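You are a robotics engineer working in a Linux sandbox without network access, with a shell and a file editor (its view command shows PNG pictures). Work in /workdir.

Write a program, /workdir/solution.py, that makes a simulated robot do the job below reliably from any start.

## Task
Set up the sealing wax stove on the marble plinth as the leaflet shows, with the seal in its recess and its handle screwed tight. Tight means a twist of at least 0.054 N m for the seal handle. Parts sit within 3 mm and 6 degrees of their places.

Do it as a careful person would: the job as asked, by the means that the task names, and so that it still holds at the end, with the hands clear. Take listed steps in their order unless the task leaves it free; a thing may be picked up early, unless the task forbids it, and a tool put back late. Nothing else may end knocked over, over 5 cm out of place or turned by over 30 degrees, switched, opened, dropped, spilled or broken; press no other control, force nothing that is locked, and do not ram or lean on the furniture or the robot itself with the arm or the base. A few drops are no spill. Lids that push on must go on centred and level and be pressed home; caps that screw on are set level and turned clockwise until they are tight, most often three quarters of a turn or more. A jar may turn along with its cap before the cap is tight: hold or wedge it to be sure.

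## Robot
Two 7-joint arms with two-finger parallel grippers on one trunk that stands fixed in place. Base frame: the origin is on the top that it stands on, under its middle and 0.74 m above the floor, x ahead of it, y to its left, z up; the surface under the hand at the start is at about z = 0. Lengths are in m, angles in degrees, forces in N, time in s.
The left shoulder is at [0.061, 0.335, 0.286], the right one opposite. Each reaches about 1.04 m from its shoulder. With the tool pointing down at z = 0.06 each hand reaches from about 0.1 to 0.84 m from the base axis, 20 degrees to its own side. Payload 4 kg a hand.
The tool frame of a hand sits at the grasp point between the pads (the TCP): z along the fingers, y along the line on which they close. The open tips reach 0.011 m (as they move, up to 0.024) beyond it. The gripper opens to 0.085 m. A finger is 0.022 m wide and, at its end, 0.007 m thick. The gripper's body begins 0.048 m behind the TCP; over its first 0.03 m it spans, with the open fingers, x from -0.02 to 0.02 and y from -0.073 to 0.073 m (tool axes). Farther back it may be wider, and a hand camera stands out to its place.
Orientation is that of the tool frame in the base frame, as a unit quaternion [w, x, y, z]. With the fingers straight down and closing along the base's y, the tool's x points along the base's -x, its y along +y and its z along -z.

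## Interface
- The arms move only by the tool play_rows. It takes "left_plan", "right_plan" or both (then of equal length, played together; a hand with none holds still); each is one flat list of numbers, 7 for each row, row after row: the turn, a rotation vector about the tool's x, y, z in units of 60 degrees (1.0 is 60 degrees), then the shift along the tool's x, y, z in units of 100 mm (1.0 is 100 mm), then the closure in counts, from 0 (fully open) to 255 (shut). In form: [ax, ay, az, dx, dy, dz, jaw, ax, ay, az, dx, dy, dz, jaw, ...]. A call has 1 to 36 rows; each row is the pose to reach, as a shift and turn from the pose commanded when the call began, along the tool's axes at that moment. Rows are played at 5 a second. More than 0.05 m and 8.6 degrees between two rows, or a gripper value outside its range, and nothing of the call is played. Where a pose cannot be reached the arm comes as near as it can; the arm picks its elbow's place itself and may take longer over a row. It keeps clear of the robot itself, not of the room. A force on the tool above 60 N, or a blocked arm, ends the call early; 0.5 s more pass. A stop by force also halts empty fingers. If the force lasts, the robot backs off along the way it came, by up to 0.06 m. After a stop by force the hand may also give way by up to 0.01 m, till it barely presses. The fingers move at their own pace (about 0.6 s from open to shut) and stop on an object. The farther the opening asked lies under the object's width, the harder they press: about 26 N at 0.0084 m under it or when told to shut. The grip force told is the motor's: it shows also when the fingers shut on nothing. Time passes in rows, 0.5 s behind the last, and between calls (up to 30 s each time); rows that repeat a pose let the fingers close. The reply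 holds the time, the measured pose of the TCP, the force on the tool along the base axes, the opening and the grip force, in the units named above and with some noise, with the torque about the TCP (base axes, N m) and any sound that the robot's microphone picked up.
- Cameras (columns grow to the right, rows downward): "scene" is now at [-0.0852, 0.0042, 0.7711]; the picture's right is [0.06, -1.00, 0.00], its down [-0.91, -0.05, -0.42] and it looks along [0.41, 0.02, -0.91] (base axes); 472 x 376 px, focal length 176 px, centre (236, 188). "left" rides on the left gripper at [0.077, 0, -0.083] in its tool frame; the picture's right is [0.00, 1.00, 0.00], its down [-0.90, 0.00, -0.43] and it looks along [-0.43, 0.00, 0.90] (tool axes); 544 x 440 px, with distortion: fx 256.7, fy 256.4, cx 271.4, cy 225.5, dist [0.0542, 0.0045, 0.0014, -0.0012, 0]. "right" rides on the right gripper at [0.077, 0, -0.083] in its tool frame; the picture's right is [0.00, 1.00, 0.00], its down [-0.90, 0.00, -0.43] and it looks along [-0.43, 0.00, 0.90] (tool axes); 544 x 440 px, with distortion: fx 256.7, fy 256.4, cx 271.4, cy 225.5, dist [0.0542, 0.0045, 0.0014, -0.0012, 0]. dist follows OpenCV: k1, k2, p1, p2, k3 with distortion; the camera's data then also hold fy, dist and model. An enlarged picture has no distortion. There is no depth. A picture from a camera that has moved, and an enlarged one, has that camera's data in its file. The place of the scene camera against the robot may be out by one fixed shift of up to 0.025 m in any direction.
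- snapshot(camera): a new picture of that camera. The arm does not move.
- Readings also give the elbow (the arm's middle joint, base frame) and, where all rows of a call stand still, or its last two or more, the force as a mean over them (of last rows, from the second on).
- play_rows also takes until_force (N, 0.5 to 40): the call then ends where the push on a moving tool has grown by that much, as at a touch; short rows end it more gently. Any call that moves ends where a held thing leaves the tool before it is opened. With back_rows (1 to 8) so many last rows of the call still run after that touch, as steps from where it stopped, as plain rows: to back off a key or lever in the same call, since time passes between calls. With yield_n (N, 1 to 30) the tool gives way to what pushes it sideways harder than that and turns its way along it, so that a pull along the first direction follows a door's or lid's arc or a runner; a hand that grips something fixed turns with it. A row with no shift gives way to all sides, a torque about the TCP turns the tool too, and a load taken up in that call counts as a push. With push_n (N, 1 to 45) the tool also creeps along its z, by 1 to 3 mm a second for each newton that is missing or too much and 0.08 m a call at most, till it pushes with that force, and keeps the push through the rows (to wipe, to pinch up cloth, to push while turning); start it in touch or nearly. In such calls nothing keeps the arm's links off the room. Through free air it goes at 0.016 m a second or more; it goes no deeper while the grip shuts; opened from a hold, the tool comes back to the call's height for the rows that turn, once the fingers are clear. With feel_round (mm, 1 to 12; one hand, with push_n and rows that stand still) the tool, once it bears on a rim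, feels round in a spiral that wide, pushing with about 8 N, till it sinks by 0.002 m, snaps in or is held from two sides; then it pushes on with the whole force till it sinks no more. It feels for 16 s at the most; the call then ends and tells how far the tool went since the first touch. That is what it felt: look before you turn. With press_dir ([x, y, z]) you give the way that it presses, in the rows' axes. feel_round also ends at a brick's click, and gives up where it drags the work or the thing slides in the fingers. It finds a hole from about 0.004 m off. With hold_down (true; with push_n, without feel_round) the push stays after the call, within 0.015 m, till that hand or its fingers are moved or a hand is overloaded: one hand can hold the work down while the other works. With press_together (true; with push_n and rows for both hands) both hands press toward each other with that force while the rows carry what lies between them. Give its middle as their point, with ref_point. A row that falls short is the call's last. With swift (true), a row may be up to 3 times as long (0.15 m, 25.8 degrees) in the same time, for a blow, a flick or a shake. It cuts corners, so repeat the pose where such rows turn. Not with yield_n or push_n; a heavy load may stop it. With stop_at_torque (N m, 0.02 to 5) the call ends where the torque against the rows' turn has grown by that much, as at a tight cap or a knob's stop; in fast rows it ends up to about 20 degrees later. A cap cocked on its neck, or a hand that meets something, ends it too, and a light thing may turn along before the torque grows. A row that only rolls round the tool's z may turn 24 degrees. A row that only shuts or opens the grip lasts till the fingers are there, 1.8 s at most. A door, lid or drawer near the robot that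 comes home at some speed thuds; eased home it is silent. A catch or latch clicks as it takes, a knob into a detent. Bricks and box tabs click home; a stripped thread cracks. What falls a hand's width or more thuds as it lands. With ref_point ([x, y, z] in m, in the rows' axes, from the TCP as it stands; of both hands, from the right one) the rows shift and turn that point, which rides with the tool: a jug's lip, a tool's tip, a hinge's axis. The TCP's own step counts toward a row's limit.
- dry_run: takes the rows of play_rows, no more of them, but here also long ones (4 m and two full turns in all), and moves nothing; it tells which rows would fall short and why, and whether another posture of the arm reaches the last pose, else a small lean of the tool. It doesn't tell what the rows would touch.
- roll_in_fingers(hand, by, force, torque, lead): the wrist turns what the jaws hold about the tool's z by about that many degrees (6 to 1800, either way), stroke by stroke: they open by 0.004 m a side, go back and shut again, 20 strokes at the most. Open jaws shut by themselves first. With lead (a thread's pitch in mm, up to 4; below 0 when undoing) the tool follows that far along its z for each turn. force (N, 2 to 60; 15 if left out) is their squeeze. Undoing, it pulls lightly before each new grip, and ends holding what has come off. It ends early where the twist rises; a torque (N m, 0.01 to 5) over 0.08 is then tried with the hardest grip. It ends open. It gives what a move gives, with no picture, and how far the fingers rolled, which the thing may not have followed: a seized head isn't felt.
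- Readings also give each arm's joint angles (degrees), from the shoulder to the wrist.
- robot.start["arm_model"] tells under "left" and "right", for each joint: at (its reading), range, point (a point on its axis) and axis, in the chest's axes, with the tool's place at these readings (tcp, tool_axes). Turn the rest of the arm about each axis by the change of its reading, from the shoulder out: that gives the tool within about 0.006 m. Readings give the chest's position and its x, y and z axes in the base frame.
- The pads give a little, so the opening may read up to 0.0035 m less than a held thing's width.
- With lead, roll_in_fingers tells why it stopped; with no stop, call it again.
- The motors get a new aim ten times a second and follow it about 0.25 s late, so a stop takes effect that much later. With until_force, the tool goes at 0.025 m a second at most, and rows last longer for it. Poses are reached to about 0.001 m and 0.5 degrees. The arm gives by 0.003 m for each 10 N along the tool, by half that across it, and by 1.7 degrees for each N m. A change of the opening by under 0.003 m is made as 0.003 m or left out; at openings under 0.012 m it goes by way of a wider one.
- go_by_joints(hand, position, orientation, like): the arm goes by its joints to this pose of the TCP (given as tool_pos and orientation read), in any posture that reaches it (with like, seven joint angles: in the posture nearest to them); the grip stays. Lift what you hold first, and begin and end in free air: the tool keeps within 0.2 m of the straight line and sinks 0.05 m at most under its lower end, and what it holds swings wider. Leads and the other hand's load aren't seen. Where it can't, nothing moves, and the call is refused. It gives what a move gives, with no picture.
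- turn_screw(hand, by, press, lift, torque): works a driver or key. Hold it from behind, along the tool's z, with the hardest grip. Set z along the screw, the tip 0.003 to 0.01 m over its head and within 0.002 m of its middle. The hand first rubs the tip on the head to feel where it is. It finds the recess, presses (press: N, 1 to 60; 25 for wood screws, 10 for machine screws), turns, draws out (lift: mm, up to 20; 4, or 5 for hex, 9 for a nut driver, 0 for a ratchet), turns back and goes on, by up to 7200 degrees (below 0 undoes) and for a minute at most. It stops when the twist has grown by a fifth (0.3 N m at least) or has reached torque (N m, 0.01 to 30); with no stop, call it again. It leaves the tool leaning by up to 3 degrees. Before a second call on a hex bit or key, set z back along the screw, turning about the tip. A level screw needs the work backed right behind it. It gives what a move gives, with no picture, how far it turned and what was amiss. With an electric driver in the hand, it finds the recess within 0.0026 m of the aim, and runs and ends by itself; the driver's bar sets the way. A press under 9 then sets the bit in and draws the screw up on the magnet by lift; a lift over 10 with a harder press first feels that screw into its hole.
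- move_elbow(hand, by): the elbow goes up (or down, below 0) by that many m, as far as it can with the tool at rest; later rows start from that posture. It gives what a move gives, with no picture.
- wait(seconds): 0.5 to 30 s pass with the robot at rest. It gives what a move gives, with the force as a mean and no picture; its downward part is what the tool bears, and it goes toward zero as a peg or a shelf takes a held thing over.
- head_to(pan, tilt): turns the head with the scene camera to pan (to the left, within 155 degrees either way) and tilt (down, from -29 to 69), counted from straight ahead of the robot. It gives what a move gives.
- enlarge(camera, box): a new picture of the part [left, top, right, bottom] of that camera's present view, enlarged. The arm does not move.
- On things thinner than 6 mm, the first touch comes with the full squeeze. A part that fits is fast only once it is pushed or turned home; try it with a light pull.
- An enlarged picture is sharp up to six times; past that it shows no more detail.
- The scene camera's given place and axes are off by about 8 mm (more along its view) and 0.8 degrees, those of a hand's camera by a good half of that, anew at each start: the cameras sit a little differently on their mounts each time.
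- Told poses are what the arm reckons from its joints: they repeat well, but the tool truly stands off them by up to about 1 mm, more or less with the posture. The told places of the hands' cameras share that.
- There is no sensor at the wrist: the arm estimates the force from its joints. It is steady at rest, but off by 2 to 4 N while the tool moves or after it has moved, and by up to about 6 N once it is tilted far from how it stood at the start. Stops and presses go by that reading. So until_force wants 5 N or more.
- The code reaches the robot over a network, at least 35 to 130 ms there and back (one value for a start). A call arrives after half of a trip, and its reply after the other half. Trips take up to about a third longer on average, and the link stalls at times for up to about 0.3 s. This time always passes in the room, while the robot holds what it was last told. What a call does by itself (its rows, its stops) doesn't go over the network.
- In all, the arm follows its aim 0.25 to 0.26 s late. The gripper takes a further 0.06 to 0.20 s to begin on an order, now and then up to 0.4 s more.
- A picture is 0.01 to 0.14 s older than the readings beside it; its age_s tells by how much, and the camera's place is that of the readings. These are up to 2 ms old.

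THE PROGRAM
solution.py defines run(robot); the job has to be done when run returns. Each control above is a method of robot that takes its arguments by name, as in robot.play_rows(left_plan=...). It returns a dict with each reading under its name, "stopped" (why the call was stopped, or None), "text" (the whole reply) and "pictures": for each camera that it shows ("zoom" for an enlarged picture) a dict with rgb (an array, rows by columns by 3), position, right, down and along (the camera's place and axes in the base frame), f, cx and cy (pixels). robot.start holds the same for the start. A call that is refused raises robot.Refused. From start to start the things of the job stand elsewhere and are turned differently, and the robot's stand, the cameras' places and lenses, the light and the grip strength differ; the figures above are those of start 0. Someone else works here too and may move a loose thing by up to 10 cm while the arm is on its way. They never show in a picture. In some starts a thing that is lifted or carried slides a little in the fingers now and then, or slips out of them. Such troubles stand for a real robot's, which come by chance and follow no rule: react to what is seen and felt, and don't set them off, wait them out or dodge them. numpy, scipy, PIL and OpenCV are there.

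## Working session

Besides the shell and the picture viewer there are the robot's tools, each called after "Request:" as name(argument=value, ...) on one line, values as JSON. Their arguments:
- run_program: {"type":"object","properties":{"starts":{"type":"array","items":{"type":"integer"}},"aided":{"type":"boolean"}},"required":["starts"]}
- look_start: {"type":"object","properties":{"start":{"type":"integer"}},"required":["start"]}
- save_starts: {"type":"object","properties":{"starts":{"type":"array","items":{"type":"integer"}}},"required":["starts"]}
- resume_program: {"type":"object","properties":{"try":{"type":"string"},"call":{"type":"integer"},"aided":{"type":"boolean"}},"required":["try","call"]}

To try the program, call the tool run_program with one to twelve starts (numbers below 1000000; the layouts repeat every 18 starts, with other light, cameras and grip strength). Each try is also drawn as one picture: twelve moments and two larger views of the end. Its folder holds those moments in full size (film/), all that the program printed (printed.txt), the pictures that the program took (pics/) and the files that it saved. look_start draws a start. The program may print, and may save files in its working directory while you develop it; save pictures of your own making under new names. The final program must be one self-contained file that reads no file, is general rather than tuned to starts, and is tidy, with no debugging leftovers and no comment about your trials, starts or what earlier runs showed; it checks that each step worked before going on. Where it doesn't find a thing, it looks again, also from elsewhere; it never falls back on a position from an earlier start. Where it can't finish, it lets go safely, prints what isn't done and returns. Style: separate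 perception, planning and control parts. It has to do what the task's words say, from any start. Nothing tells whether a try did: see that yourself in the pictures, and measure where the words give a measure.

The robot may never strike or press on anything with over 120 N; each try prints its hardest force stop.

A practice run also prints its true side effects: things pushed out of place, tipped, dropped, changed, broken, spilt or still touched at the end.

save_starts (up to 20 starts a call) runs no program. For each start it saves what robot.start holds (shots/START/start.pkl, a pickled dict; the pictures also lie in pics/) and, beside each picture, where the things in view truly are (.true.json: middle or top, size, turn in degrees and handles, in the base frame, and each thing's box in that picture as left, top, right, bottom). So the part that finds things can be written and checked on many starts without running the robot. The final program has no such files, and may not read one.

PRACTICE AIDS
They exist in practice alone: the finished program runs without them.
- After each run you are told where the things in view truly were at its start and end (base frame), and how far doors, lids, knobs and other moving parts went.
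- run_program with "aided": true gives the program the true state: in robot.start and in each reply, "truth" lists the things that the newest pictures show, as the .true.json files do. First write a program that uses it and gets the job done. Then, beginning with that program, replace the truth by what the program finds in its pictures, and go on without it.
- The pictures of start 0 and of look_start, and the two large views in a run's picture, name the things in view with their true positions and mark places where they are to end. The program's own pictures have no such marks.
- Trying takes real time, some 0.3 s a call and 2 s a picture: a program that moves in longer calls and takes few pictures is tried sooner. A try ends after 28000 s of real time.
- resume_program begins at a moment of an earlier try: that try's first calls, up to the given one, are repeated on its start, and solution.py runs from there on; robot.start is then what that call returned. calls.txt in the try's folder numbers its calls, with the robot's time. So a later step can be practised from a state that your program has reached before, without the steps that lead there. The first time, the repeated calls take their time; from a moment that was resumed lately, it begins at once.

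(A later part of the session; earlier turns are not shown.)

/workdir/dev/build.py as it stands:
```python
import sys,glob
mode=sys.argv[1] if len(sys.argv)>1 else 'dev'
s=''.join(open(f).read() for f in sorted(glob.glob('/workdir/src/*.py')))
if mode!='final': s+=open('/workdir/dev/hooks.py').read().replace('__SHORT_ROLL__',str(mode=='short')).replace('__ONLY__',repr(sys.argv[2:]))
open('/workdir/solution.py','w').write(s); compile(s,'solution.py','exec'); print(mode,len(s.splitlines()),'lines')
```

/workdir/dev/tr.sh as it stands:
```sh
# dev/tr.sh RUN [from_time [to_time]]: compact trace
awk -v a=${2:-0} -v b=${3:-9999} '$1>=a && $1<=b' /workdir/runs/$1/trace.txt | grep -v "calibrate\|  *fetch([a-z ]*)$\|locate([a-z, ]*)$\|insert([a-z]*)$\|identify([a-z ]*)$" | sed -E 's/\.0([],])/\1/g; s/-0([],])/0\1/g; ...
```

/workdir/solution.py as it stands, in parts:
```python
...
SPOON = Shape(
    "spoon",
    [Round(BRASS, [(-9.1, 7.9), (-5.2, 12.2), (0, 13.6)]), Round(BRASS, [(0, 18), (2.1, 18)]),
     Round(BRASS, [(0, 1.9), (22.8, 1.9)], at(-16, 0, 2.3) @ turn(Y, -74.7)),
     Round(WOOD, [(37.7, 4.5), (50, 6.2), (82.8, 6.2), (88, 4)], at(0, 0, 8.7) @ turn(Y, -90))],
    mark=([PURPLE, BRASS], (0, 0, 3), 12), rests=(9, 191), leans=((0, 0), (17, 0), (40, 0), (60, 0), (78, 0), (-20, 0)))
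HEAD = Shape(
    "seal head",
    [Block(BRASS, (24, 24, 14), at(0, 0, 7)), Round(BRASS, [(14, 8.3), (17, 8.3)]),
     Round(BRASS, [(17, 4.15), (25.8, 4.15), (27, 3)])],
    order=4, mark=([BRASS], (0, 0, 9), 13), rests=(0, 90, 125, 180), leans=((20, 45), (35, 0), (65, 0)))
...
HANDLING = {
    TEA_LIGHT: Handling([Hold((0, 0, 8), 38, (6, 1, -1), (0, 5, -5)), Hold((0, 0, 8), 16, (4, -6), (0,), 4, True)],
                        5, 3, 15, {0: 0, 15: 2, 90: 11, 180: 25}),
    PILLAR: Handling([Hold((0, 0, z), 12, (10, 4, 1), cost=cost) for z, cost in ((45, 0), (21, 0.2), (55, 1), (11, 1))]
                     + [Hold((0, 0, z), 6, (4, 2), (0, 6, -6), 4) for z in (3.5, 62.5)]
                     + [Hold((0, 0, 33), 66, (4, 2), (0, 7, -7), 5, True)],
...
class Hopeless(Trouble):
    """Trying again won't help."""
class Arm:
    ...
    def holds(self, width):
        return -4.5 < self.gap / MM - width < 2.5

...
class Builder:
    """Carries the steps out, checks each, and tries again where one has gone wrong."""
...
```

```bash
cd /workdir && W=150 bash dev/tr.sh 036_start162 | head -50
```

```text
 0.0 c0 p0 install(spoon)
 0.0 c0 p0 search(spoon)
 547.2 c2 p0 POSTURE off [3,0,4,0,-1,0,1]
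 547.2 c2 p0 travel(left) ok [300,580,220] lean0 j[-43,11,4,111,-1,58,17]
 553.7 c4 p0 travel(right) ok [430,-11,303] lean12 j[46,19,0,85,10,68,-49]
 555.1 c7 p2 accept(spoon) ok s[0.68] [374.6,-39,30.5]
 571.6 c9 p2 travel(right) ok [354,-66,110] lean3 j[13,35,-45,112,38,47,-19]
 572.6 c11 p3 accept(spoon) ok s[0.64] d[1.3,-0.2,1.4] r[-0.1,-0.5,-0.6]
 577.3 c12 p3 travel(right) ok [300,-580,220] lean0 j[-44,11,2,112,0,57,-73]
 587.2 c17 p3 travel(left) ok [362,-51,126] lean20 j[64,40,1,88,21,62,45]
 588.2 c19 p4 accept(spoon) ok s[0.82] d[-1,1.8,0.5] r[0.3,0,0.3]
 592.7 c20 p4 creep() ok left[-0.1,0.4,0.4]
 593.9 c22 p5 sight_load(left) s[0.78,0.84] d[0,0.4,-0.1] r[-0.1,-0.2,0.2] gap12.4
 604.5 c27 p5 travel(left) ok [413,8,141] lean7 j[16,36,-42,100,36,50,126]
 605.5 c29 p6 sight_load(left) s[0.81,0.84] d[0,-0.1,0] r[0,0,0.2] gap12.4
 605.5 c29 p6 accept(plinth) ok s[0.89] d[-0.3,-0.7,0.2] r[0.2,0.1,0.1]
 608.2 c30 p6 creep() ok left[0.1,-0.4,-0.3]
 609.1 c32 p7 sight_load(left) s[0.81,0.83] d[0,0,0] r[0,0,0.1] gap12.4
 609.1 c32 p7 accept(plinth) ok s[0.89] d[0,0.1,-0.3] r[0,0,0]
 613.0 c33 p7 creep() ok left[-0.2,-0.1,-0.3]
 616.3 c37 p8 accept(plinth) ok s[0.82] d[-0.1,0.2,0.2] r[0,0,-0.1]
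 616.3 c37 p8 is_seated(spoon) ok s[0.86] d[-0.1,0.2,-0.5] r[-1.2,1.1,0]
 616.3 c37 p8 install(head)
 620.9 c38 p8 travel(left) ok [202,-261,102] lean10 j[70,54,-3,61,-8,69,112]
 622.0 c40 p9 accept(head) ok s[0.57] d[-2.9,0.7,-0.2] r[0,0,179.9]
 629.2 c41 p9 creep() ok left[-0.6,0.5,0]
 630.6 c43 p10 sight_load(left) s[0.65,0.71] d[0.4,0.2,-0.4] r[-0.1,0.5,0.1] gap23.9
 634.8 c45 p10 STOP go_by_joints stopped (left hand): the held thing left the tool; the commanded pose is now the measured one
 636.4 c46 p10 travel(left) TROUBLE it has slipped out of the fingers
 636.4 c46 p10 search(head)
 646.6 c50 p10 travel(left) ok [300,580,220] lean0 j[-45,11,2,112,-1,58,47]
 650.5 c51 p10 travel(right) ok [354,-260,327] lean7 j[11,4,-1,99,-1,84,-12]
 651.9 c54 p12 accept(head) ok s[0.57] [180.3,-262.4,13.4]
 658.6 c55 p12 travel(right) ok [300,-580,220] lean0 j[-44,11,3,111,-1,58,-43]
 670.2 c60 p12 travel(left) ok [192,-259,102] lean10 j[72,50,0,67,-11,63,-84]
 671.7 c64 p15 accept(head) ok s[0.57] d[-16.2,-69.3,-0.3] r[0,0,-90.4]
 679.5 c65 p15 travel(left) ok [176,-328,102] lean10 j[66,63,-28,46,15,74,-100]
 680.5 c67 p16 accept(head) ok s[0.59,0.69] d[-0.4,-0.4,-0.3] r[0,-0.3,0]
 687.6 c68 p16 creep() ok left[-0.1,0.2,-0.5]
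 688.8 c70 p17 sight_load(left) s[0.63,0.62] d[0.1,-1,-0.1] r[0.3,-0.3,0] gap23.9
 699.3 c75 p17 travel(left) ok [286,53,79] lean11 j[46,33,-1,112,-6,45,-22] cpu2.1
 700.3 c77 p18 sight_load(left) s[0.63,0.65] d[0,0,0] r[0,0,0] gap23.9
 700.3 c77 p18 accept(plinth) ok s[0.84] d[0.1,0.5,-0.2] r[-0.1,-0.2,0]
 702.9 c78 p18 creep() ok left[-0.2,0.2,0]
 703.9 c80 p19 sight_load(left) s[0.65,0.65] d[0,0,0] r[0,0,0] gap23.9
 703.9 c80 p19 accept(plinth) ok s[0.79] d[-0.1,0.2,0] r[0,0,0]
 708.0 c81 p19 creep() ok left[-0.2,0.1,4]
 711.3 c85 p20 accept(plinth) ok s[0.9] d[0.1,-0.6,0] r[0,0.2,-0.1]
 711.3 c85 p20 is_seated(head) ok s[0.63] d[-1.6,0.4,-0.9] r[-0.3,-1.3,0.1]
 711.3 c85 p20 install(handle)
```

```bash
cd /workdir && cat >> solution.py <<'E'
_all = list(HANDLING[SPOON].holds)
del HANDLING[SPOON].holds[:3]
_sd = Builder.set_down
def _set_down(s, arm):
    _sd(s, arm); HANDLING[SPOON].holds[:] = _all
Builder.set_down = _set_down
_inst = Builder.install
def _install(s, part, place):
    if part.shape is HEAD: raise Hopeless("test over")
    _inst(s, part, place)
Builder.install = _install
E
```

```text
(no output)
```

Request:
resume_program(try="035_start162", call=259)

```text
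start 162: the program ran to its end; ended at 656 s after 62 calls; force stops 0; side effects: none; picture: runs/037_start162/film.png
truly, at the start (base frame, m): marble plinth middle [0.335, 0.036, 0.026], turned 160.0 degrees; tea light middle [0.25, 0.219, 0.019], turned 139.0 degrees; brass pillar middle [0.26, 0.275, 0.046], turned -90.0 degrees; brass pillar middle [0.33, 0.335, 0.046], turned -90.0 degrees; brass pillar middle [0.33, 0.275, 0.046], turned -90.0 degrees; stove plate middle [0.36, 0.195, 0.027], turned -90.0 degrees; melting spoon middle [0.356, -0.285, 0.024], turned -109.0 degrees; square seal head middle [0.188, -0.261, 0.014], turned 88.0 degrees; seal handle middle [0.147, -0.047, 0.013], turned -99.0 degrees; blue project board middle [0.34, 0.035, 0.012], turned -90.0 degrees; wax stove leaflet middle [0.612, -0.038, 0.133], turned -89.0 degrees; towel middle [0.315, 0.658, 0.008], its own corners [[0.434, 0.808, 0.003], [0.252, 0.822, 0.001], [0.238, 0.507, 0.001], [0.368, 0.501, 0.001]], 44% lying open
truly, at the end (base frame, m): marble plinth middle [0.335, 0.036, 0.026], turned 160.0 degrees; tea light middle [0.368, 0.024, 0.043], turned 77.0 degrees; brass pillar middle [0.38, -0.004, 0.059], turned -170.0 degrees; brass pillar middle [0.395, 0.036, 0.059], turned -161.0 degrees; brass pillar middle [0.355, 0.051, 0.059], turned -80.0 degrees; brass pillar middle [0.341, 0.012, 0.059], turned -95.0 degrees; stove plate middle [0.368, 0.024, 0.087], turned -110.0 degrees; melting spoon middle [0.401, 0.011, 0.094], turned 160.0 degrees; square seal head middle [0.188, -0.261, 0.014], turned 88.0 degrees; seal handle middle [0.147, -0.047, 0.013], turned -99.0 degrees; towel middle [0.315, 0.658, 0.008], its own corners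 [[0.434, 0.808, 0.003], [0.252, 0.822, 0.001], [0.238, 0.507, 0.001], [0.368, 0.501, 0.001]], 44% lying open
spoon: it has slipped out of the fingers
Stopped: test over
Not done: seating the seal head; seating the seal handle; tightening the seal handle.
```

```bash
cd /workdir && W=150 bash dev/tr.sh 037_start162 | head -50
```

```text
 0.0 c0 p0 install(spoon)
 0.0 c0 p0 search(spoon)
 547.3 c2 p0 travel(left) ok [300,580,220] lean0 j[-45,11,2,112,0,57,17]
 553.8 c4 p0 travel(right) ok [430,-11,303] lean12 j[45,19,-2,85,10,68,-49]
 555.3 c7 p2 accept(spoon) ok s[0.7] [373.7,-39.3,27.9]
 570.0 c9 p2 travel(right) ok [353,-67,108] lean3 j[13,35,-45,113,38,47,-20]
 571.0 c11 p3 accept(spoon) ok s[0.65] d[2.5,-0.2,3.4] r[0.3,-0.6,-0.7]
 575.6 c12 p3 creep() ok left[-0.3,-0.4,0]
 577.0 c14 p4 sight_load(right) s[0.54,0.53] d[0,0.1,0] r[-0.1,-0.1,0] gap36.1
 578.9 c15 p4 set_down(right)
 585.1 c18 p4 STOP go_by_joints stopped (right hand): the held thing left the tool; the commanded pose is now the measured one
 586.7 c19 p4 travel(right) TROUBLE it has slipped out of the fingers
 586.7 c19 p4 search(spoon)
 590.3 c20 p4 travel(right) ok [450,-107,327] lean7 j[28,24,0,73,-3,90,-27]
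 591.9 c23 p6 accept(spoon) ok s[0.71] [298.8,-101.8,18.6]
 601.2 c25 p6 travel(right) ok [296,-105,106] lean20 j[46,33,-1,107,4,60,6]
 602.2 c27 p7 accept(spoon) ok s[0.7] d[1,0.2,0] r[0.1,0.1,0]
 606.6 c28 p7 creep() ok left[-0.2,-1.2,0.5]
 608.3 c30 p8 sight_load(right) s[0.65,0.66] d[-0.2,-0.1,-0.2] r[0.1,0.2,0.8] gap36.1
 610.0 c31 p8 set_down(right)
 612.5 c32 p8 travel(right) ok [262,-133,53] lean11 j[45,31,-2,126,4,34,4]
 613.5 c34 p9 sight_load(right) s[0.71,0.73] d[0,0,0] r[0,0,0] gap36.1
 617.3 c35 p9 creep() ok left[-0.6,0.5,7.8]
 620.5 c39 p10 accept(spoon) ok s[0.72] d[1.6,1.5,-4.3] r[-7.8,5.2,0.4]
 623.2 c41 p10 travel(right) ok [299,-77,110] lean10 j[47,28,-1,112,2,50,6]
 624.1 c43 p11 accept(spoon) ok s[0.66] d[-0.1,0.2,0] r[0,0,-0.3]
 628.0 c44 p11 creep() ok left[-0.1,-0.5,0.1]
 629.2 c46 p12 sight_load(right) s[0.62,0.63] d[0.3,-0.3,-0.1] r[0.2,0,0.1] gap12.4
 637.4 c50 p12 travel(right) ok [415,7,139] lean1 j[42,35,0,91,-1,55,-62]
 638.4 c52 p13 sight_load(right) s[0.71,0.73] d[-0.1,0.2,0] r[0,0,0.1] gap12.4
 638.4 c52 p13 accept(plinth) ok s[0.71] d[0.7,-0.6,0.7] r[0.2,0.1,-0.3]
 641.2 c53 p13 creep() ok left[0.5,0.1,0.5]
 642.2 c55 p14 sight_load(right) s[0.69,0.71] d[0,0,0] r[0,0,0.1] gap12.4
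 642.2 c55 p14 accept(plinth) ok s[0.73] d[0.1,-0.2,0] r[0,0,0.1]
 646.5 c56 p14 creep() ok left[-0.1,-0.3,-0.1]
 649.6 c60 p15 accept(plinth) ok s[0.83] d[0,0.4,0.1] r[0,0,0]
 649.6 c60 p15 is_seated(spoon) ok s[0.72] d[0.1,-0.8,0] r[-0.4,0.3,-0.2]
 649.6 c60 p15 withdraw()
 656.3 c62 p15 travel(right) ok [300,-580,220] lean0 j[-47,11,0,111,0,57,-104]
 656.3 c62 p15 END cpu 31
```

```bash
cd /workdir && cp -r src /tmp/src_v11 && python dev/build.py final && awk 'length>120' solution.py | wc -l && wc -l solution.py && python -m pyflakes solution.py 2>&1 | head; grep -n -i "trial\|run 0\|start [0-9]\|debug\|pickle\|open(\|truth\|TODO" solution.py; python - <<'E'
import ast,re,collections
s=open('solution.py').read(); t=ast.parse(s)
names=collections.Counter(re.findall(r'[A-Za-z_]\w*',s))
for n in ast.walk(t):
    if isinstance(n,(ast.FunctionDef,ast.ClassDef)) and names[n.name]<2: print('unused',n.name)
    if isinstance(n,ast.Name) and isinstance(n.ctx,ast.Store) and names[n.id]<2: print('unused var',n.id,n.lineno)
    if isinstance(n,ast.Attribute) and isinstance(n.ctx,ast.Store) and names[n.attr]<2: print('unused attr',n.attr,n.lineno)
E
```

```text
final 2094 lines
0
2094 solution.py
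python3.13: No module named pyflakes
unused __iter__
```

Request:
run_program(starts=[166,167,168,169,170,171,172,173,174,175,176,177])

```text
start 166: the program ran to its end; ended at 736 s after 316 calls; force stops 0; side effects: none; picture: runs/038_start166/film.png
truly, at the start (base frame, m): marble plinth middle [0.3, -0.065, 0.026], turned -90.0 degrees; tea light middle [0.421, -0.048, 0.019], turned -111.0 degrees; brass pillar middle [0.26, 0.235, 0.046], turned -90.0 degrees; brass pillar middle [0.26, 0.175, 0.046], turned -90.0 degrees; brass pillar middle [0.33, 0.235, 0.046], turned -90.0 degrees; brass pillar middle [0.33, 0.175, 0.046], turned -90.0 degrees; stove plate middle [0.36, 0.095, 0.027], turned -90.0 degrees; melting spoon middle [0.295, -0.39, 0.019], turned -90.0 degrees; square seal head middle [0.266, -0.188, 0.025], turned 110.0 degrees; seal handle middle [0.221, -0.358, 0.024], turned -86.0 degrees; wax stove leaflet middle [0.604, -0.148, 0.133], turned -92.0 degrees; blue project board middle [0.34, -0.065, 0.012], turned -90.0 degrees; towel middle [0.315, 0.558, 0.008], its own corners [[0.434, 0.708, 0.003], [0.252, 0.722, 0.001], [0.238, 0.407, 0.001], [0.368, 0.401, 0.001]], 44% lying open
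truly, at the end (base frame, m): marble plinth middle [0.3, -0.065, 0.026], turned -90.0 degrees; tea light middle [0.3, -0.03, 0.043], turned -116.0 degrees; brass pillar middle [0.321, -0.009, 0.059], turned -74.0 degrees; brass pillar middle [0.279, -0.009, 0.059], turned -90.0 degrees; brass pillar middle [0.279, -0.051, 0.059], turned 41.0 degrees; brass pillar middle [0.321, -0.051, 0.059], turned -150.0 degrees; stove plate middle [0.3, -0.03, 0.087], turned -90.0 degrees; melting spoon middle [0.299, 0.006, 0.094], turned -90.0 degrees; square seal head middle [0.3, -0.117, 0.043], turned 92.0 degrees; seal handle middle [0.3, -0.117, 0.085], turned 117.0 degrees; towel middle [0.315, 0.558, 0.008], its own corners [[0.434, 0.708, 0.003], [0.252, 0.722, 0.001], [0.238, 0.407, 0.001], [0.368, 0.401, 0.001]], 44% lying open
pillar: it is no longer where it was
pillar: it has slipped out of the fingers
spoon: it has slipped out of the fingers
The stove is set up and the seal's handle is tight.

start 167: the program ran to its end; ended at 691 s after 301 calls; force stops 0; side effects: none; picture: runs/038_start167/film.png
truly, at the start (base frame, m): marble plinth middle [0.341, -0.147, 0.026], turned -179.0 degrees; tea light middle [0.31, -0.038, 0.019], turned -23.0 degrees; brass pillar middle [0.26, 0.235, 0.046], turned -90.0 degrees; brass pillar middle [0.26, 0.175, 0.046], turned -90.0 degrees; brass pillar middle [0.33, 0.235, 0.046], turned -90.0 degrees; brass pillar middle [0.33, 0.175, 0.046], turned -90.0 degrees; stove plate middle [0.36, 0.095, 0.027], turned -90.0 degrees; melting spoon middle [0.417, -0.323, 0.024], turned -43.0 degrees; square seal head middle [0.171, -0.287, 0.014], turned 138.0 degrees; seal handle middle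 [0.131, -0.166, 0.013], turned -116.0 degrees; wax stove leaflet middle [0.6, -0.046, 0.133], turned -88.0 degrees; blue project board middle [0.34, -0.065, 0.012], turned -90.0 degrees
truly, at the end (base frame, m): marble plinth middle [0.341, -0.147, 0.026], turned -179.0 degrees; tea light middle [0.376, -0.146, 0.043], turned -58.0 degrees; brass pillar middle [0.397, -0.167, 0.059], turned 151.0 degrees; brass pillar middle [0.397, -0.125, 0.059], turned -164.0 degrees; brass pillar middle [0.355, -0.126, 0.059], turned -164.0 degrees; brass pillar middle [0.355, -0.168, 0.059], turned -164.0 degrees; stove plate middle [0.377, -0.147, 0.087], turned -89.0 degrees; melting spoon middle [0.411, -0.146, 0.094], turned -179.0 degrees; square seal head middle [0.289, -0.148, 0.043], turned 93.0 degrees; seal handle middle [0.289, -0.148, 0.085], turned -145.0 degrees; towel middle [0.315, 0.558, 0.008], its own corners [[0.434, 0.708, 0.003], [0.252, 0.722, 0.001], [0.238, 0.407, 0.001], [0.367, 0.402, 0.001]], 44% lying open
tea light: the fingers didn't get hold of it
tea light: it is no longer where it was
The stove is set up and the seal's handle is tight.

start 168: the program ran to its end; ended at 644 s after 270 calls; force stops 0; side effects: none; picture: runs/038_start168/film.png
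truly, at the start (base frame, m): marble plinth middle [0.375, -0.087, 0.026], turned 1.0 degrees; tea light middle [0.426, 0.01, 0.019], turned 31.0 degrees; brass pillar middle [0.26, 0.235, 0.046], turned -90.0 degrees; brass pillar middle [0.33, 0.235, 0.046], turned -90.0 degrees; brass pillar middle [0.33, 0.175, 0.046], turned -90.0 degrees; stove plate middle [0.36, 0.095, 0.027], turned -90.0 degrees; melting spoon middle [0.319, -0.385, 0.019], turned 99.0 degrees; square seal head middle [0.188, -0.07, 0.019], turned 111.0 degrees; seal handle middle [0.159, -0.144, 0.013], turned -135.0 degrees; wax stove leaflet middle [0.609, -0.052, 0.133], turned -91.0 degrees; blue project board middle [0.34, -0.065, 0.012], turned -90.0 degrees; towel middle [0.315, 0.558, 0.008], its own corners [[0.434, 0.708, 0.003], [0.252, 0.722, 0.001], [0.238, 0.407, 0.001], [0.367, 0.402, 0.001]], 44% lying open
truly, at the end (base frame, m): marble plinth middle [0.375, -0.087, 0.026], turned 1.0 degrees; tea light middle [0.34, -0.087, 0.043], turned 4.0 degrees; brass pillar middle [0.319, -0.067, 0.059], turned -164.0 degrees; brass pillar middle [0.319, -0.109, 0.059], turned -75.0 degrees; brass pillar middle [0.361, -0.108, 0.059], turned -75.0 degrees; brass pillar middle [0.36, -0.066, 0.059], turned -74.0 degrees; stove plate middle [0.34, -0.087, 0.087], turned -89.0 degrees; melting spoon middle [0.305, -0.087, 0.094], turned 0.0 degrees; square seal head middle [0.427, -0.086, 0.043], turned 93.0 degrees; seal handle middle [0.427, -0.086, 0.085], turned 2.0 degrees; towel middle [0.315, 0.558, 0.008], its own corners [[0.434, 0.708, 0.003], [0.252, 0.722, 0.001], [0.238, 0.407, 0.001], [0.367, 0.402, 0.001]], 44% lying open
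The stove is set up and the seal's handle is tight.

start 169: the program ran to its end; ended at 722 s after 303 calls; force stops 0; side effects: none; picture: runs/038_start169/film.png
truly, at the start (base frame, m): marble plinth middle [0.3, -0.143, 0.026], turned -114.0 degrees; tea light middle [0.215, 0.086, 0.019], turned -174.0 degrees; brass pillar middle [0.257, 0.227, 0.046], turned -90.0 degrees; brass pillar middle [0.257, 0.167, 0.046], turned -90.0 degrees; brass pillar middle [0.327, 0.228, 0.046], turned -90.0 degrees; brass pillar middle [0.327, 0.168, 0.046], turned -90.0 degrees; stove plate middle [0.358, 0.088, 0.027], turned -90.0 degrees; melting spoon middle [0.399, -0.342, 0.027], turned -93.0 degrees; square seal head middle [0.189, -0.29, 0.02], turned 124.0 degrees; seal handle middle [0.252, -0.377, 0.024], turned 33.0 degrees; wax stove leaflet middle [0.604, -0.092, 0.133], turned -92.0 degrees; blue project board middle [0.339, -0.072, 0.012], turned -90.0 degrees
truly, at the end (base frame, m): marble plinth middle [0.3, -0.143, 0.026], turned -114.0 degrees; tea light middle [0.315, -0.111, 0.043], turned 158.0 degrees; brass pillar middle [0.342, -0.101, 0.059], turned -65.0 degrees; brass pillar middle [0.304, -0.083, 0.059], turned -84.0 degrees; brass pillar middle [0.287, -0.122, 0.059], turned -114.0 degrees; brass pillar middle [0.325, -0.139, 0.059], turned -129.0 degrees; stove plate middle [0.314, -0.111, 0.087], turned -114.0 degrees; melting spoon middle [0.329, -0.079, 0.094], turned -115.0 degrees; square seal head middle [0.279, -0.191, 0.043], turned 157.0 degrees; seal handle middle [0.279, -0.191, 0.085], turned 85.0 degrees; towel middle [0.315, 0.558, 0.008], its own corners [[0.434, 0.708, 0.003], [0.252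, 0.722, 0.001], [0.238, 0.407, 0.001], [0.367, 0.402, 0.001]], 44% lying open
pillar: it or the plinth has shifted
seal handle: it has slipped out of the fingers
The stove is set up and the seal's handle is tight.

start 170: the program ran to its end; ended at 627 s after 267 calls; force stops 0; side effects: none; picture: runs/038_start170/film.png
truly, at the start (base frame, m): marble plinth middle [0.354, -0.061, 0.026], turned 38.0 degrees; tea light middle [0.406, 0.207, 0.019], turned -168.0 degrees; brass pillar middle [0.26, 0.235, 0.046], turned -90.0 degrees; brass pillar middle [0.26, 0.175, 0.046], turned -90.0 degrees; brass pillar middle [0.33, 0.235, 0.046], turned -90.0 degrees; brass pillar middle [0.33, 0.175, 0.046], turned -90.0 degrees; stove plate middle [0.36, 0.095, 0.027], turned -90.0 degrees; melting spoon middle [0.316, -0.354, 0.019], turned -63.0 degrees; square seal head middle [0.176, -0.194, 0.014], turned 111.0 degrees; seal handle middle [0.244, -0.346, 0.024], turned 69.0 degrees; wax stove leaflet middle [0.595, -0.065, 0.133], turned -90.0 degrees; blue project board middle [0.34, -0.065, 0.012], turned -90.0 degrees
truly, at the end (base frame, m): marble plinth middle [0.354, -0.061, 0.026], turned 38.0 degrees; tea light middle [0.327, -0.083, 0.043], turned 74.0 degrees; brass pillar middle [0.298, -0.079, 0.059], turned -82.0 degrees; brass pillar middle [0.323, -0.112, 0.059], turned -67.0 degrees; brass pillar middle [0.356, -0.086, 0.059], turned -82.0 degrees; brass pillar middle [0.331, -0.053, 0.059], turned -82.0 degrees; stove plate middle [0.326, -0.083, 0.087], turned -142.0 degrees; melting spoon middle [0.299, -0.104, 0.094], turned 38.0 degrees; square seal head middle [0.396, -0.029, 0.043], turned 128.0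 degrees; seal handle middle [0.396, -0.029, 0.085], turned 82.0 degrees; towel middle [0.315, 0.558, 0.008], its own corners [[0.434, 0.708, 0.003], [0.252, 0.722, 0.001], [0.238, 0.407, 0.001], [0.367, 0.402, 0.001]], 44% lying open
The stove is set up and the seal's handle is tight.

start 171: the program ran to its end; ended at 864 s after 338 calls; force stops 0; side effects: none; picture: runs/038_start171/film.png
truly, at the start (base frame, m): marble plinth middle [0.29, -0.156, 0.026], turned 69.0 degrees; tea light middle [0.161, 0.082, 0.019], turned -43.0 degrees; brass pillar middle [0.21, 0.235, 0.046], turned -90.0 degrees; brass pillar middle [0.21, 0.175, 0.046], turned -90.0 degrees; brass pillar middle [0.28, 0.235, 0.046], turned -90.0 degrees; brass pillar middle [0.28, 0.175, 0.046], turned -90.0 degrees; stove plate middle [0.31, 0.095, 0.027], turned -90.0 degrees; melting spoon middle [0.339, -0.345, 0.025], turned -5.0 degrees; square seal head middle [0.151, -0.092, 0.025], turned 145.0 degrees; seal handle middle [0.196, -0.288, 0.024], turned -12.0 degrees; wax stove leaflet middle [0.55, -0.071, 0.133], turned -91.0 degrees; blue project board middle [0.29, -0.065, 0.012], turned -90.0 degrees
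truly, at the end (base frame, m): marble plinth middle [0.29, -0.156, 0.026], turned 69.0 degrees; tea light middle [0.278, -0.188, 0.043], turned -38.0 degrees; brass pillar middle [0.25, -0.201, 0.059], turned -66.0 degrees; brass pillar middle [0.289, -0.216, 0.059], turned -96.0 degrees; brass pillar middle [0.305, -0.177, 0.059], turned -67.0 degrees; brass pillar middle [0.266, -0.161, 0.059], turned -67.0 degrees; stove plate middle [0.277, -0.189, 0.087], turned -111.0 degrees; melting spoon middle [0.265, -0.221, 0.094], turned 69.0 degrees; seal handle middle [0.309, -0.107, 0.085], turned 120.0 degrees; towel middle [0.265, 0.558, 0.008], its own corners [[0.384, 0.708, 0.003], [0.202, 0.722, 0.001], [0.188, 0.407, 0.001], [0.317, 0.402, 0.001]], 44% lying open
tea light: no hand can get at the tea light
tea light: no hand can get at the tea light
tea light: no hand can get at the tea light
pillar: it has slid in the fingers
pillar: it has slipped out of the fingers
seal head: no hand can get at the seal head
The stove is set up and the seal's handle is tight.

start 172: the program ran to its end; ended at 634 s after 276 calls; force stops 0; side effects: none; picture: runs/038_start172/film.png
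truly, at the start (base frame, m): marble plinth middle [0.358, -0.15, 0.026], turned -20.0 degrees; tea light middle [0.4, 0.152, 0.019], turned 120.0 degrees; brass pillar middle [0.253, 0.182, 0.046], turned -90.0 degrees; brass pillar middle [0.253, 0.122, 0.046], turned -90.0 degrees; brass pillar middle [0.323, 0.182, 0.046], turned -90.0 degrees; brass pillar middle [0.323, 0.122, 0.046], turned -90.0 degrees; stove plate middle [0.353, 0.042, 0.027], turned -90.0 degrees; melting spoon middle [0.393, -0.391, 0.024], turned -72.0 degrees; square seal head middle [0.238, -0.32, 0.025], turned -143.0 degrees; seal handle middle [0.168, -0.348, 0.017], turned 85.0 degrees; wax stove leaflet middle [0.614, -0.15, 0.133], turned -90.0 degrees; blue project board middle [0.332, -0.118, 0.012], turned -90.0 degrees
truly, at the end (base frame, m): marble plinth middle [0.358, -0.151, 0.026], turned -20.0 degrees; tea light middle [0.325, -0.139, 0.043], turned 63.0 degrees; brass pillar middle [0.312, -0.112, 0.059], turned -155.0 degrees; brass pillar middle [0.298, -0.151, 0.059], turned -155.0 degrees; brass pillar middle [0.337, -0.166, 0.059], turned -155.0 degrees; brass pillar middle [0.352, -0.126, 0.059], turned -139.0 degrees; stove plate middle [0.325, -0.139, 0.087], turned -110.0 degrees; melting spoon middle [0.292, -0.127, 0.094], turned -20.0 degrees; square seal head middle [0.407, -0.168, 0.043], turned -110.0 degrees; seal handle middle [0.407, -0.168, 0.085], turned -69.0 degrees; towel middle [0.315, 0.508, 0.008], its own corners [[0.434, 0.658, 0.003], [0.252, 0.672, 0.001], [0.238, 0.357, 0.001], [0.368, 0.351, 0.001]], 44% lying open
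The stove is set up and the seal's handle is tight.

start 173: the program ran to its end; ended at 677 s after 290 calls; force stops 0; side effects: none; picture: runs/038_start173/film.png
truly, at the start (base frame, m): marble plinth middle [0.3, 0.035, 0.026], turned -90.0 degrees; tea light middle [0.399, 0.095, 0.019], turned -96.0 degrees; brass pillar middle [0.26, 0.335, 0.046], turned -90.0 degrees; brass pillar middle [0.26, 0.275, 0.046], turned -90.0 degrees; brass pillar middle [0.33, 0.335, 0.046], turned -90.0 degrees; brass pillar middle [0.33, 0.275, 0.046], turned -90.0 degrees; stove plate middle [0.36, 0.195, 0.027], turned -90.0 degrees; melting spoon middle [0.448, -0.26, 0.019], turned 75.0 degrees; square seal head middle [0.162, -0.114, 0.011], turned -86.0 degrees; seal handle middle [0.275, -0.185, 0.024], turned -79.0 degrees; blue project board middle [0.34, 0.035, 0.012], turned -90.0 degrees; wax stove leaflet middle [0.597, 0.073, 0.133], turned -89.0 degrees; towel middle [0.315, 0.658, 0.008], its own corners [[0.434, 0.808, 0.003], [0.252, 0.822, 0.001], [0.238, 0.507, 0.001], [0.367, 0.502, 0.001]], 44% lying open
truly, at the end (base frame, m): marble plinth middle [0.3, 0.035, 0.026], turned -90.0 degrees; tea light middle [0.3, 0.071, 0.043], turned -77.0 degrees; brass pillar middle [0.321, 0.091, 0.059], turned -75.0 degrees; brass pillar middle [0.279, 0.092, 0.059], turned -75.0 degrees; brass pillar middle [0.279, 0.049, 0.059], turned -81.0 degrees; brass pillar middle [0.321, 0.05, 0.059], turned -90.0 degrees; stove plate middle [0.3, 0.07, 0.087], turned -90.0 degrees; melting spoon middle [0.3, 0.106, 0.094], turned -90.0 degrees; square seal head middle [0.3, -0.017, 0.043], turned 2.0 degrees; seal handle middle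 [0.3, -0.017, 0.085], turned -45.0 degrees; towel middle [0.315, 0.658, 0.008], its own corners [[0.434, 0.808, 0.003], [0.252, 0.822, 0.001], [0.238, 0.507, 0.001], [0.367, 0.502, 0.001]], 44% lying open
pillar: it is no longer where it was
The stove is set up and the seal's handle is tight.

start 174: the program ran to its end; ended at 694 s after 297 calls; force stops 0; side effects: none; picture: runs/038_start174/film.png
truly, at the start (base frame, m): marble plinth middle [0.327, -0.201, 0.026], turned -19.0 degrees; tea light middle [0.403, 0.172, 0.019], turned -167.0 degrees; brass pillar middle [0.26, 0.235, 0.046], turned -90.0 degrees; brass pillar middle [0.26, 0.175, 0.046], turned -90.0 degrees; brass pillar middle [0.33, 0.235, 0.046], turned -90.0 degrees; brass pillar middle [0.33, 0.175, 0.046], turned -90.0 degrees; stove plate middle [0.36, 0.095, 0.027], turned -90.0 degrees; melting spoon middle [0.283, -0.397, 0.019], turned 41.0 degrees; square seal head middle [0.162, -0.113, 0.014], turned 75.0 degrees; seal handle middle [0.129, -0.331, 0.013], turned -20.0 degrees; wax stove leaflet middle [0.595, -0.065, 0.133], turned -90.0 degrees; blue project board middle [0.34, -0.065, 0.012], turned -90.0 degrees
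truly, at the end (base frame, m): marble plinth middle [0.327, -0.201, 0.026], turned -19.0 degrees; tea light middle [0.295, -0.189, 0.043], turned 139.0 degrees; brass pillar middle [0.28, -0.164, 0.059], turned -64.0 degrees; brass pillar middle [0.268, -0.203, 0.059], turned -64.0 degrees; brass pillar middle [0.307, -0.216, 0.059], turned -78.0 degrees; brass pillar middle [0.32, -0.177, 0.059], turned -78.0 degrees; stove plate middle [0.294, -0.19, 0.087], turned 161.0 degrees; melting spoon middle [0.26, -0.179, 0.094], turned -18.0 degrees; square seal head middle [0.376, -0.217, 0.043], turned 71.0 degrees; seal handle middle [0.376, -0.217, 0.085], turned 18.0 degrees; towel middle [0.315, 0.558, 0.008], its own corners [[0.434, 0.708, 0.003], [0.252, 0.722, 0.001], [0.238, 0.407, 0.001], [0.367, 0.402, 0.001]], 44% lying open
The stove is set up and the seal's handle is tight.

start 175: the program ran to its end; ended at 646 s after 271 calls; force stops 0; side effects: none; picture: runs/038_start175/film.png
truly, at the start (base frame, m): marble plinth middle [0.383, -0.13, 0.026], turned -170.0 degrees; tea light middle [0.424, 0.012, 0.019], turned 34.0 degrees; brass pillar middle [0.26, 0.285, 0.046], turned -90.0 degrees; brass pillar middle [0.26, 0.225, 0.046], turned -90.0 degrees; brass pillar middle [0.33, 0.285, 0.046], turned -90.0 degrees; brass pillar middle [0.33, 0.225, 0.046], turned -90.0 degrees; stove plate middle [0.36, 0.145, 0.027], turned -90.0 degrees; melting spoon middle [0.398, -0.325, 0.024], turned -76.0 degrees; square seal head middle [0.174, -0.054, 0.012], turned 26.0 degrees; seal handle middle [0.163, -0.145, 0.013], turned -161.0 degrees; blue project board middle [0.34, -0.015, 0.012], turned -90.0 degrees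; wax stove leaflet middle [0.609, 0.049, 0.133], turned -92.0 degrees; towel middle [0.315, 0.608, 0.008], its own corners [[0.434, 0.758, 0.003], [0.252, 0.772, 0.001], [0.238, 0.457, 0.001], [0.367, 0.452, 0.001]], 44% lying open
truly, at the end (base frame, m): marble plinth middle [0.383, -0.13, 0.026], turned -170.0 degrees; tea light middle [0.418, -0.124, 0.043], turned 19.0 degrees; brass pillar middle [0.442, -0.141, 0.059], turned -101.0 degrees; brass pillar middle [0.434, -0.099, 0.059], turned -139.0 degrees; brass pillar middle [0.393, -0.106, 0.059], turned -80.0 degrees; brass pillar middle [0.4, -0.148, 0.059], turned -95.0 degrees; stove plate middle [0.418, -0.124, 0.087], turned -169.0 degrees; melting spoon middle [0.452, -0.117, 0.094], turned -170.0 degrees; square seal head middle [0.332, -0.139, 0.043], turned -168.0 degrees; seal handle middle [0.332, -0.139, 0.085], turned -53.0 degrees; towel middle [0.315, 0.608, 0.008], its own corners [[0.434, 0.758, 0.003], [0.252, 0.772, 0.001], [0.238, 0.457, 0.001], [0.367, 0.452, 0.001]], 44% lying open
The stove is set up and the seal's handle is tight.

start 176: the program ran to its end; ended at 824 s after 337 calls; force stops 0; side effects: none; picture: runs/038_start176/film.png
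truly, at the start (base frame, m): marble plinth middle [0.298, 0.004, 0.026], turned 91.0 degrees; tea light middle [0.213, 0.257, 0.019], turned -114.0 degrees; brass pillar middle [0.26, 0.275, 0.046], turned -90.0 degrees; brass pillar middle [0.33, 0.335, 0.046], turned -90.0 degrees; brass pillar middle [0.33, 0.275, 0.046], turned -90.0 degrees; stove plate middle [0.36, 0.195, 0.027], turned -90.0 degrees; melting spoon middle [0.483, -0.219, 0.015], turned 167.0 degrees; square seal head middle [0.214, -0.275, 0.025], turned 131.0 degrees; seal handle middle [0.173, -0.23, 0.018], turned -121.0 degrees; blue project board middle [0.34, 0.035, 0.012], turned -90.0 degrees; wax stove leaflet middle [0.595, 0.046, 0.133], turned -91.0 degrees; towel middle [0.315, 0.658, 0.008], its own corners [[0.434, 0.808, 0.003], [0.252, 0.822, 0.001], [0.238, 0.507, 0.001], [0.368, 0.501, 0.001]], 44% lying open
truly, at the end (base frame, m): marble plinth middle [0.298, 0.004, 0.026], turned 91.0 degrees; tea light middle [0.299, -0.03, 0.043], turned -107.0 degrees; brass pillar middle [0.278, -0.052, 0.059], turned -131.0 degrees; brass pillar middle [0.319, -0.052, 0.059], turned -75.0 degrees; brass pillar middle [0.32, -0.01, 0.059], turned -90.0 degrees; brass pillar middle [0.278, -0.01, 0.059], turned -105.0 degrees; stove plate middle [0.298, -0.032, 0.087], turned -90.0 degrees; melting spoon middle [0.299, -0.067, 0.094], turned 91.0 degrees; seal handle middle [0.297, 0.056, 0.085], turned -29.0 degrees; towel middle [0.315, 0.658, 0.008], its own corners [[0.434, 0.808, 0.003], [0.252, 0.822, 0.001], [0.238, 0.507, 0.001], [0.368, 0.501, 0.001]], 44% lying open
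pillar: it has slid in the fingers
pillar: it has slipped out of the fingers
pillar: no hand can get at the pillar
The stove is set up and the seal's handle is tight.

start 177: the program ran to its end; ended at 741 s after 313 calls; force stops 0; side effects: none; picture: runs/038_start177/film.png
truly, at the start (base frame, m): marble plinth middle [0.275, -0.066, 0.026], turned 162.0 degrees; tea light middle [0.429, -0.022, 0.019], turned -85.0 degrees; brass pillar middle [0.26, 0.235, 0.046], turned -90.0 degrees; brass pillar middle [0.26, 0.175, 0.046], turned -90.0 degrees; brass pillar middle [0.33, 0.235, 0.046], turned -90.0 degrees; brass pillar middle [0.33, 0.175, 0.046], turned -90.0 degrees; stove plate middle [0.36, 0.095, 0.027], turned -90.0 degrees; melting spoon middle [0.47, -0.371, 0.015], turned 149.0 degrees; square seal head middle [0.162, -0.298, 0.011], turned -176.0 degrees; seal handle middle [0.155, -0.349, 0.013], turned 131.0 degrees; wax stove leaflet middle [0.605, -0.06, 0.133], turned -92.0 degrees; blue project board middle [0.34, -0.065, 0.012], turned -90.0 degrees
truly, at the end (base frame, m): marble plinth middle [0.275, -0.066, 0.026], turned 162.0 degrees; tea light middle [0.309, -0.077, 0.043], turned -98.0 degrees; brass pillar middle [0.321, -0.103, 0.059], turned 177.0 degrees; brass pillar middle [0.335, -0.064, 0.059], turned -78.0 degrees; brass pillar middle [0.295, -0.051, 0.059], turned -168.0 degrees; brass pillar middle [0.281, -0.09, 0.059], turned -138.0 degrees; stove plate middle [0.308, -0.077, 0.087], turned -108.0 degrees; melting spoon middle [0.34, -0.089, 0.094], turned 160.0 degrees; square seal head middle [0.226, -0.049, 0.043], turned -19.0 degrees; seal handle middle [0.226, -0.049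, 0.085], turned -28.0 degrees; towel middle [0.315, 0.558, 0.008], its own corners [[0.434, 0.708, 0.003], [0.252, 0.722, 0.001], [0.238, 0.407, 0.001], [0.367, 0.402, 0.001]], 44% lying open
tea light: the fingers didn't get hold of it
The stove is set up and the seal's handle is tight.
```

View /workdir/runs/038_start171/film.png

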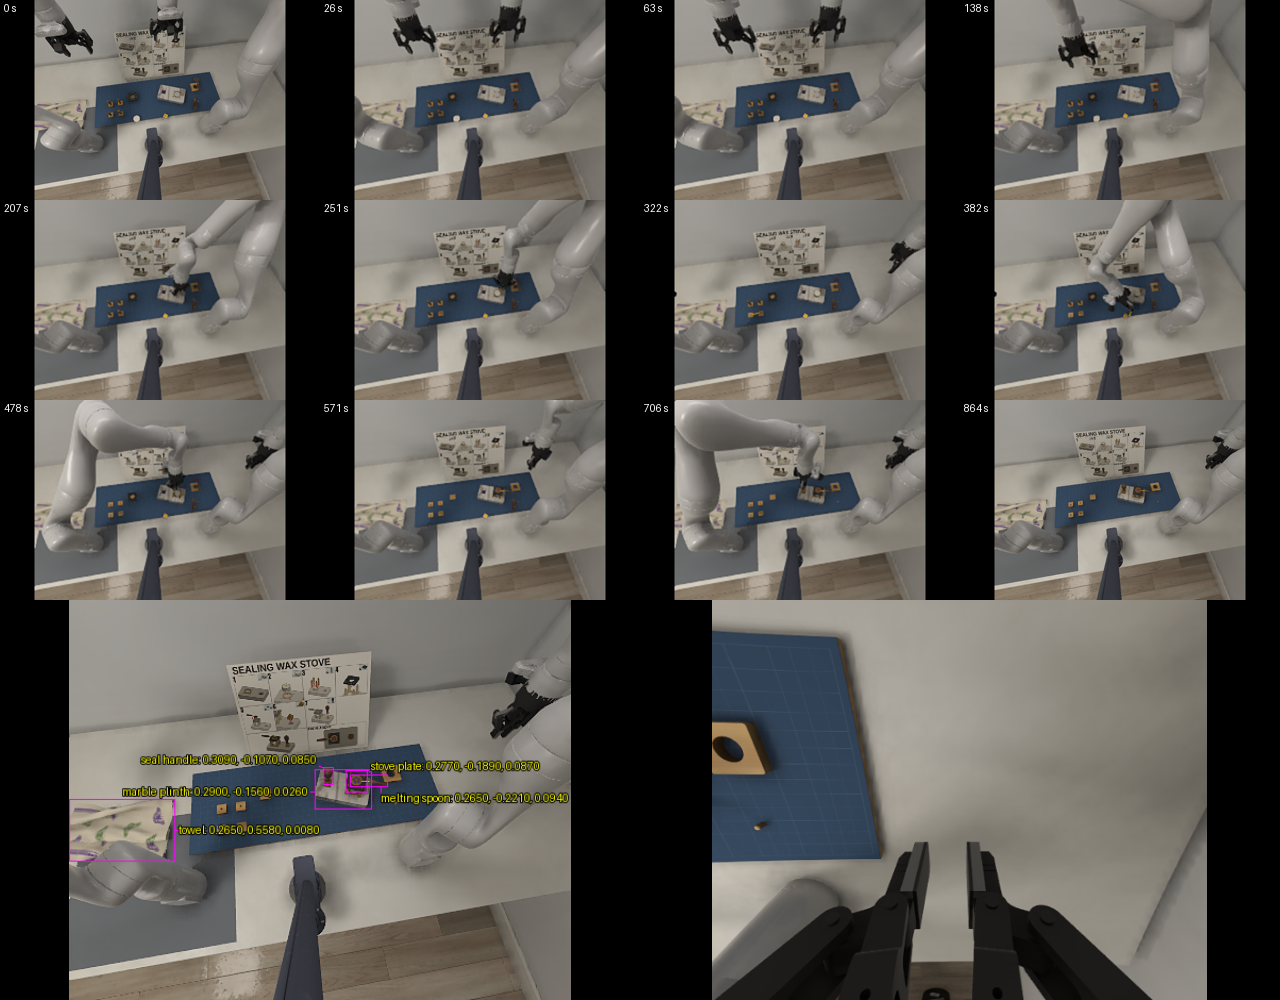

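View /workdir/runs/038_start176/film.png

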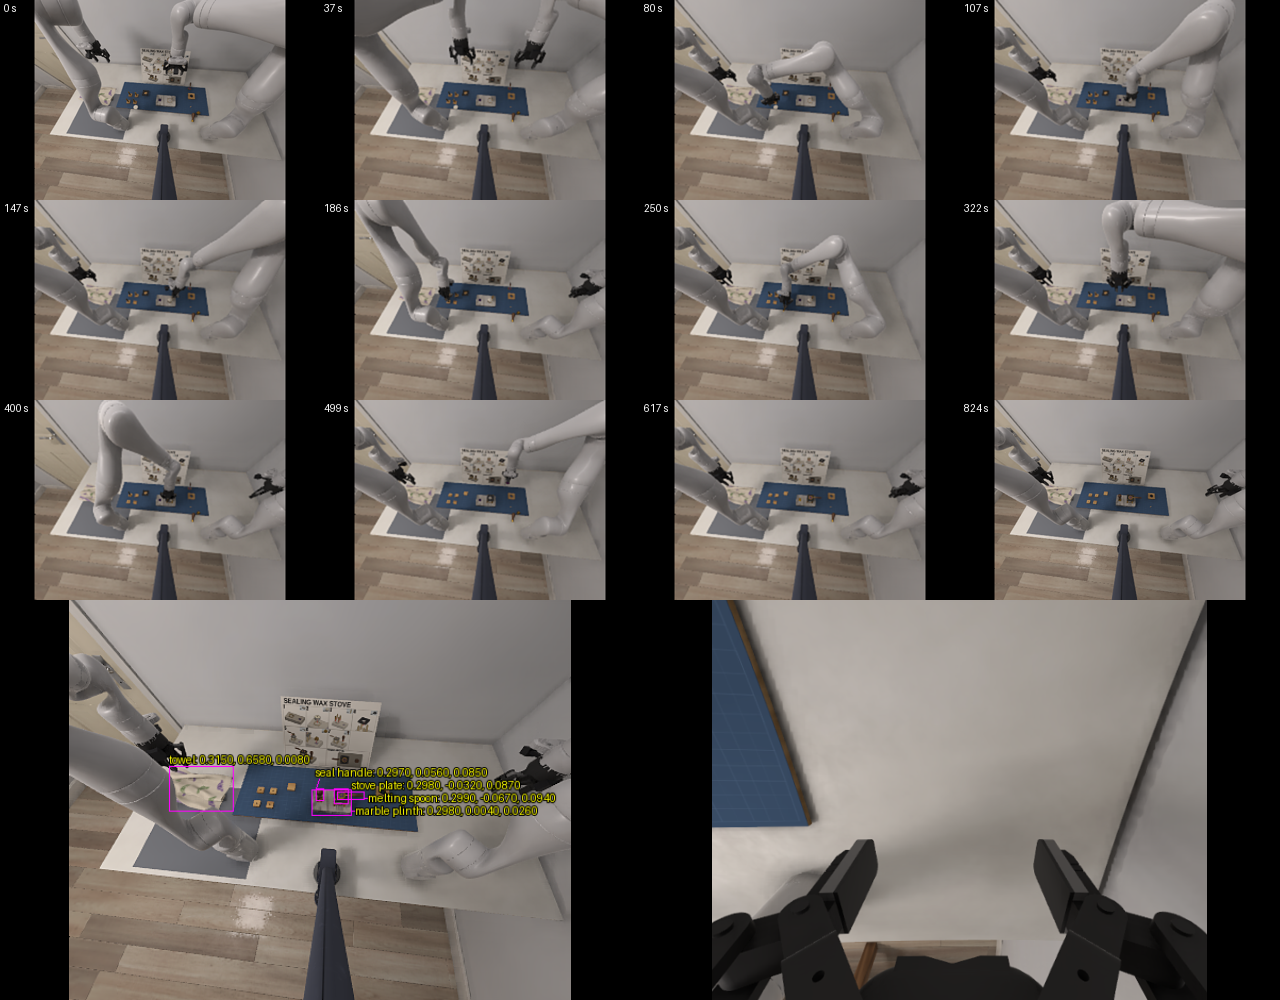

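```bash
cd /workdir && ls runs/038_start171 && ls runs/038_start171/pics | wc -l && ls runs/038_start171/pics | head -8 && tail -5 runs/038_start171/calls.txt && cat dev/replay.py && cat dev/rec.py
```

```text
calls.txt
film
film.png
pics
printed.txt
solution.py
190
000_left.json
000_left.png
000_right.json
000_right.png
000_scene.json
000_scene.png
001_zoom.json
001_zoom.png
334 855.5 s go_by_joints
335 856.5 s play_rows
336 856.5 s enlarge
337 860.8 s go_by_joints
338 864.2 s go_by_joints
"""python dev/replay.py RUN [src]: runs the program of that try (or the present sources) on its recorded replies"""
import sys,glob,pickle,cv2,types,numpy as np
class Done(BaseException): pass
class Replay:
    replay=1
    class Refused(Exception): pass
    def __init__(s,run,stop=None):
        s.start,s.log=pickle.load(open(f'/workdir/runs/{run}/log.pkl','rb')); s.k=0; s.p=0; s.stop=stop
        s.pics=sorted(glob.glob(f'/workdir/runs/{run}/pics/*_zoom.png'))
    def __getattr__(s,name):
        def call(**kw):
            if s.k>=len(s.log) or s.k==s.stop: raise Done('end')
            n,k,r=s.log[s.k]; s.k+=1
            if n!=name: raise Done(f'call {s.k}: recorded {n}, asked {name}')
            if isinstance(r,str): raise s.Refused(r)
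            r=dict(r)
            if n=='enlarge':
                r['pictures']={'zoom':dict(r['pictures']['zoom'],rgb=cv2.imread(s.pics[s.p])[...,::-1].copy())}; s.p+=1
            return r
        return call
def module(run=None,only=[]):
    m=types.ModuleType('sol'); sys.modules['sol']=m
    if run: exec(compile(open(f'/workdir/runs/{run}/solution.py').read(),'solution.py','exec'),m.__dict__)
    else:
        for f in sorted(glob.glob('/workdir/src/*.py'))+['/workdir/dev/hooks.py']: exec(compile(open(f).read().replace('__SHORT_ROLL__','False').replace('__ONLY__',repr(only)),f,'exec'),m.__dict__)
    return m
def play(m,run,stop=None):
    try: m.run(Replay(run,stop))
    except Done as e: print('replay ended:',e)
if __name__=='__main__':
    m=module(None if len(sys.argv)>2 else sys.argv[1]); play(m,sys.argv[1]); print('\n'.join(m._TRACE))
"""views recorded in a try of the hooked program, with truth"""
from env import *
NAMES={PLINTH:'marble plinth',PLATE:'stove plate',TEA_LIGHT:'tea light',SPOON:'melting spoon',HANDLE:'seal handle',HEAD:'square seal head',PILLAR:'brass pillar'}
def shots(run):
    start,log=pickle.load(open(f'/workdir/runs/{run}/log.pkl','rb')); fs=sorted(glob.glob(f'/workdir/runs/{run}/pics/*_zoom.png')); out=[None]; st=dict(start)
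    for n,kw,r in log:
        if isinstance(r,str): continue
        st.update(r)
        if n=='enlarge':
            side=kw['camera']; out.append(dict(side=side,box=kw['box'],pic=dict(r['pictures']['zoom'],rgb=cv2.imread(fs[len(out)-1])[...,::-1].copy()),tool=toolpose(st,side),gap=st[side+'_finger_gap'],truth=st.get('truth',[]),t=st['time_s']))
    return out
def views(run):
    P=shots(run); cams={}
    for side in ('left','right'):
        E=[p for p in P[1:7] if p['side']==side]; cams[side]=calibrate([E[0]['pic'],E[2]['pic']],board_blue(E[1]['pic']['rgb']),E[0]['gap'])
    class L:
        def __getitem__(s,k): p=P[k]; return View(p['pic'],cams[p['side']],p['tool'],p['gap'])
    return P,L()
def wide(run):
    if run.startswith('012'):
        d,V=setup(int(run.split('start')[1])); return V['wide'],{n:t for n,t in d['truth'].items()}
    P,V=views(run); return [V[3],V[5]],{t['name']:t for p in P[1:20] for t in p['truth']}
```

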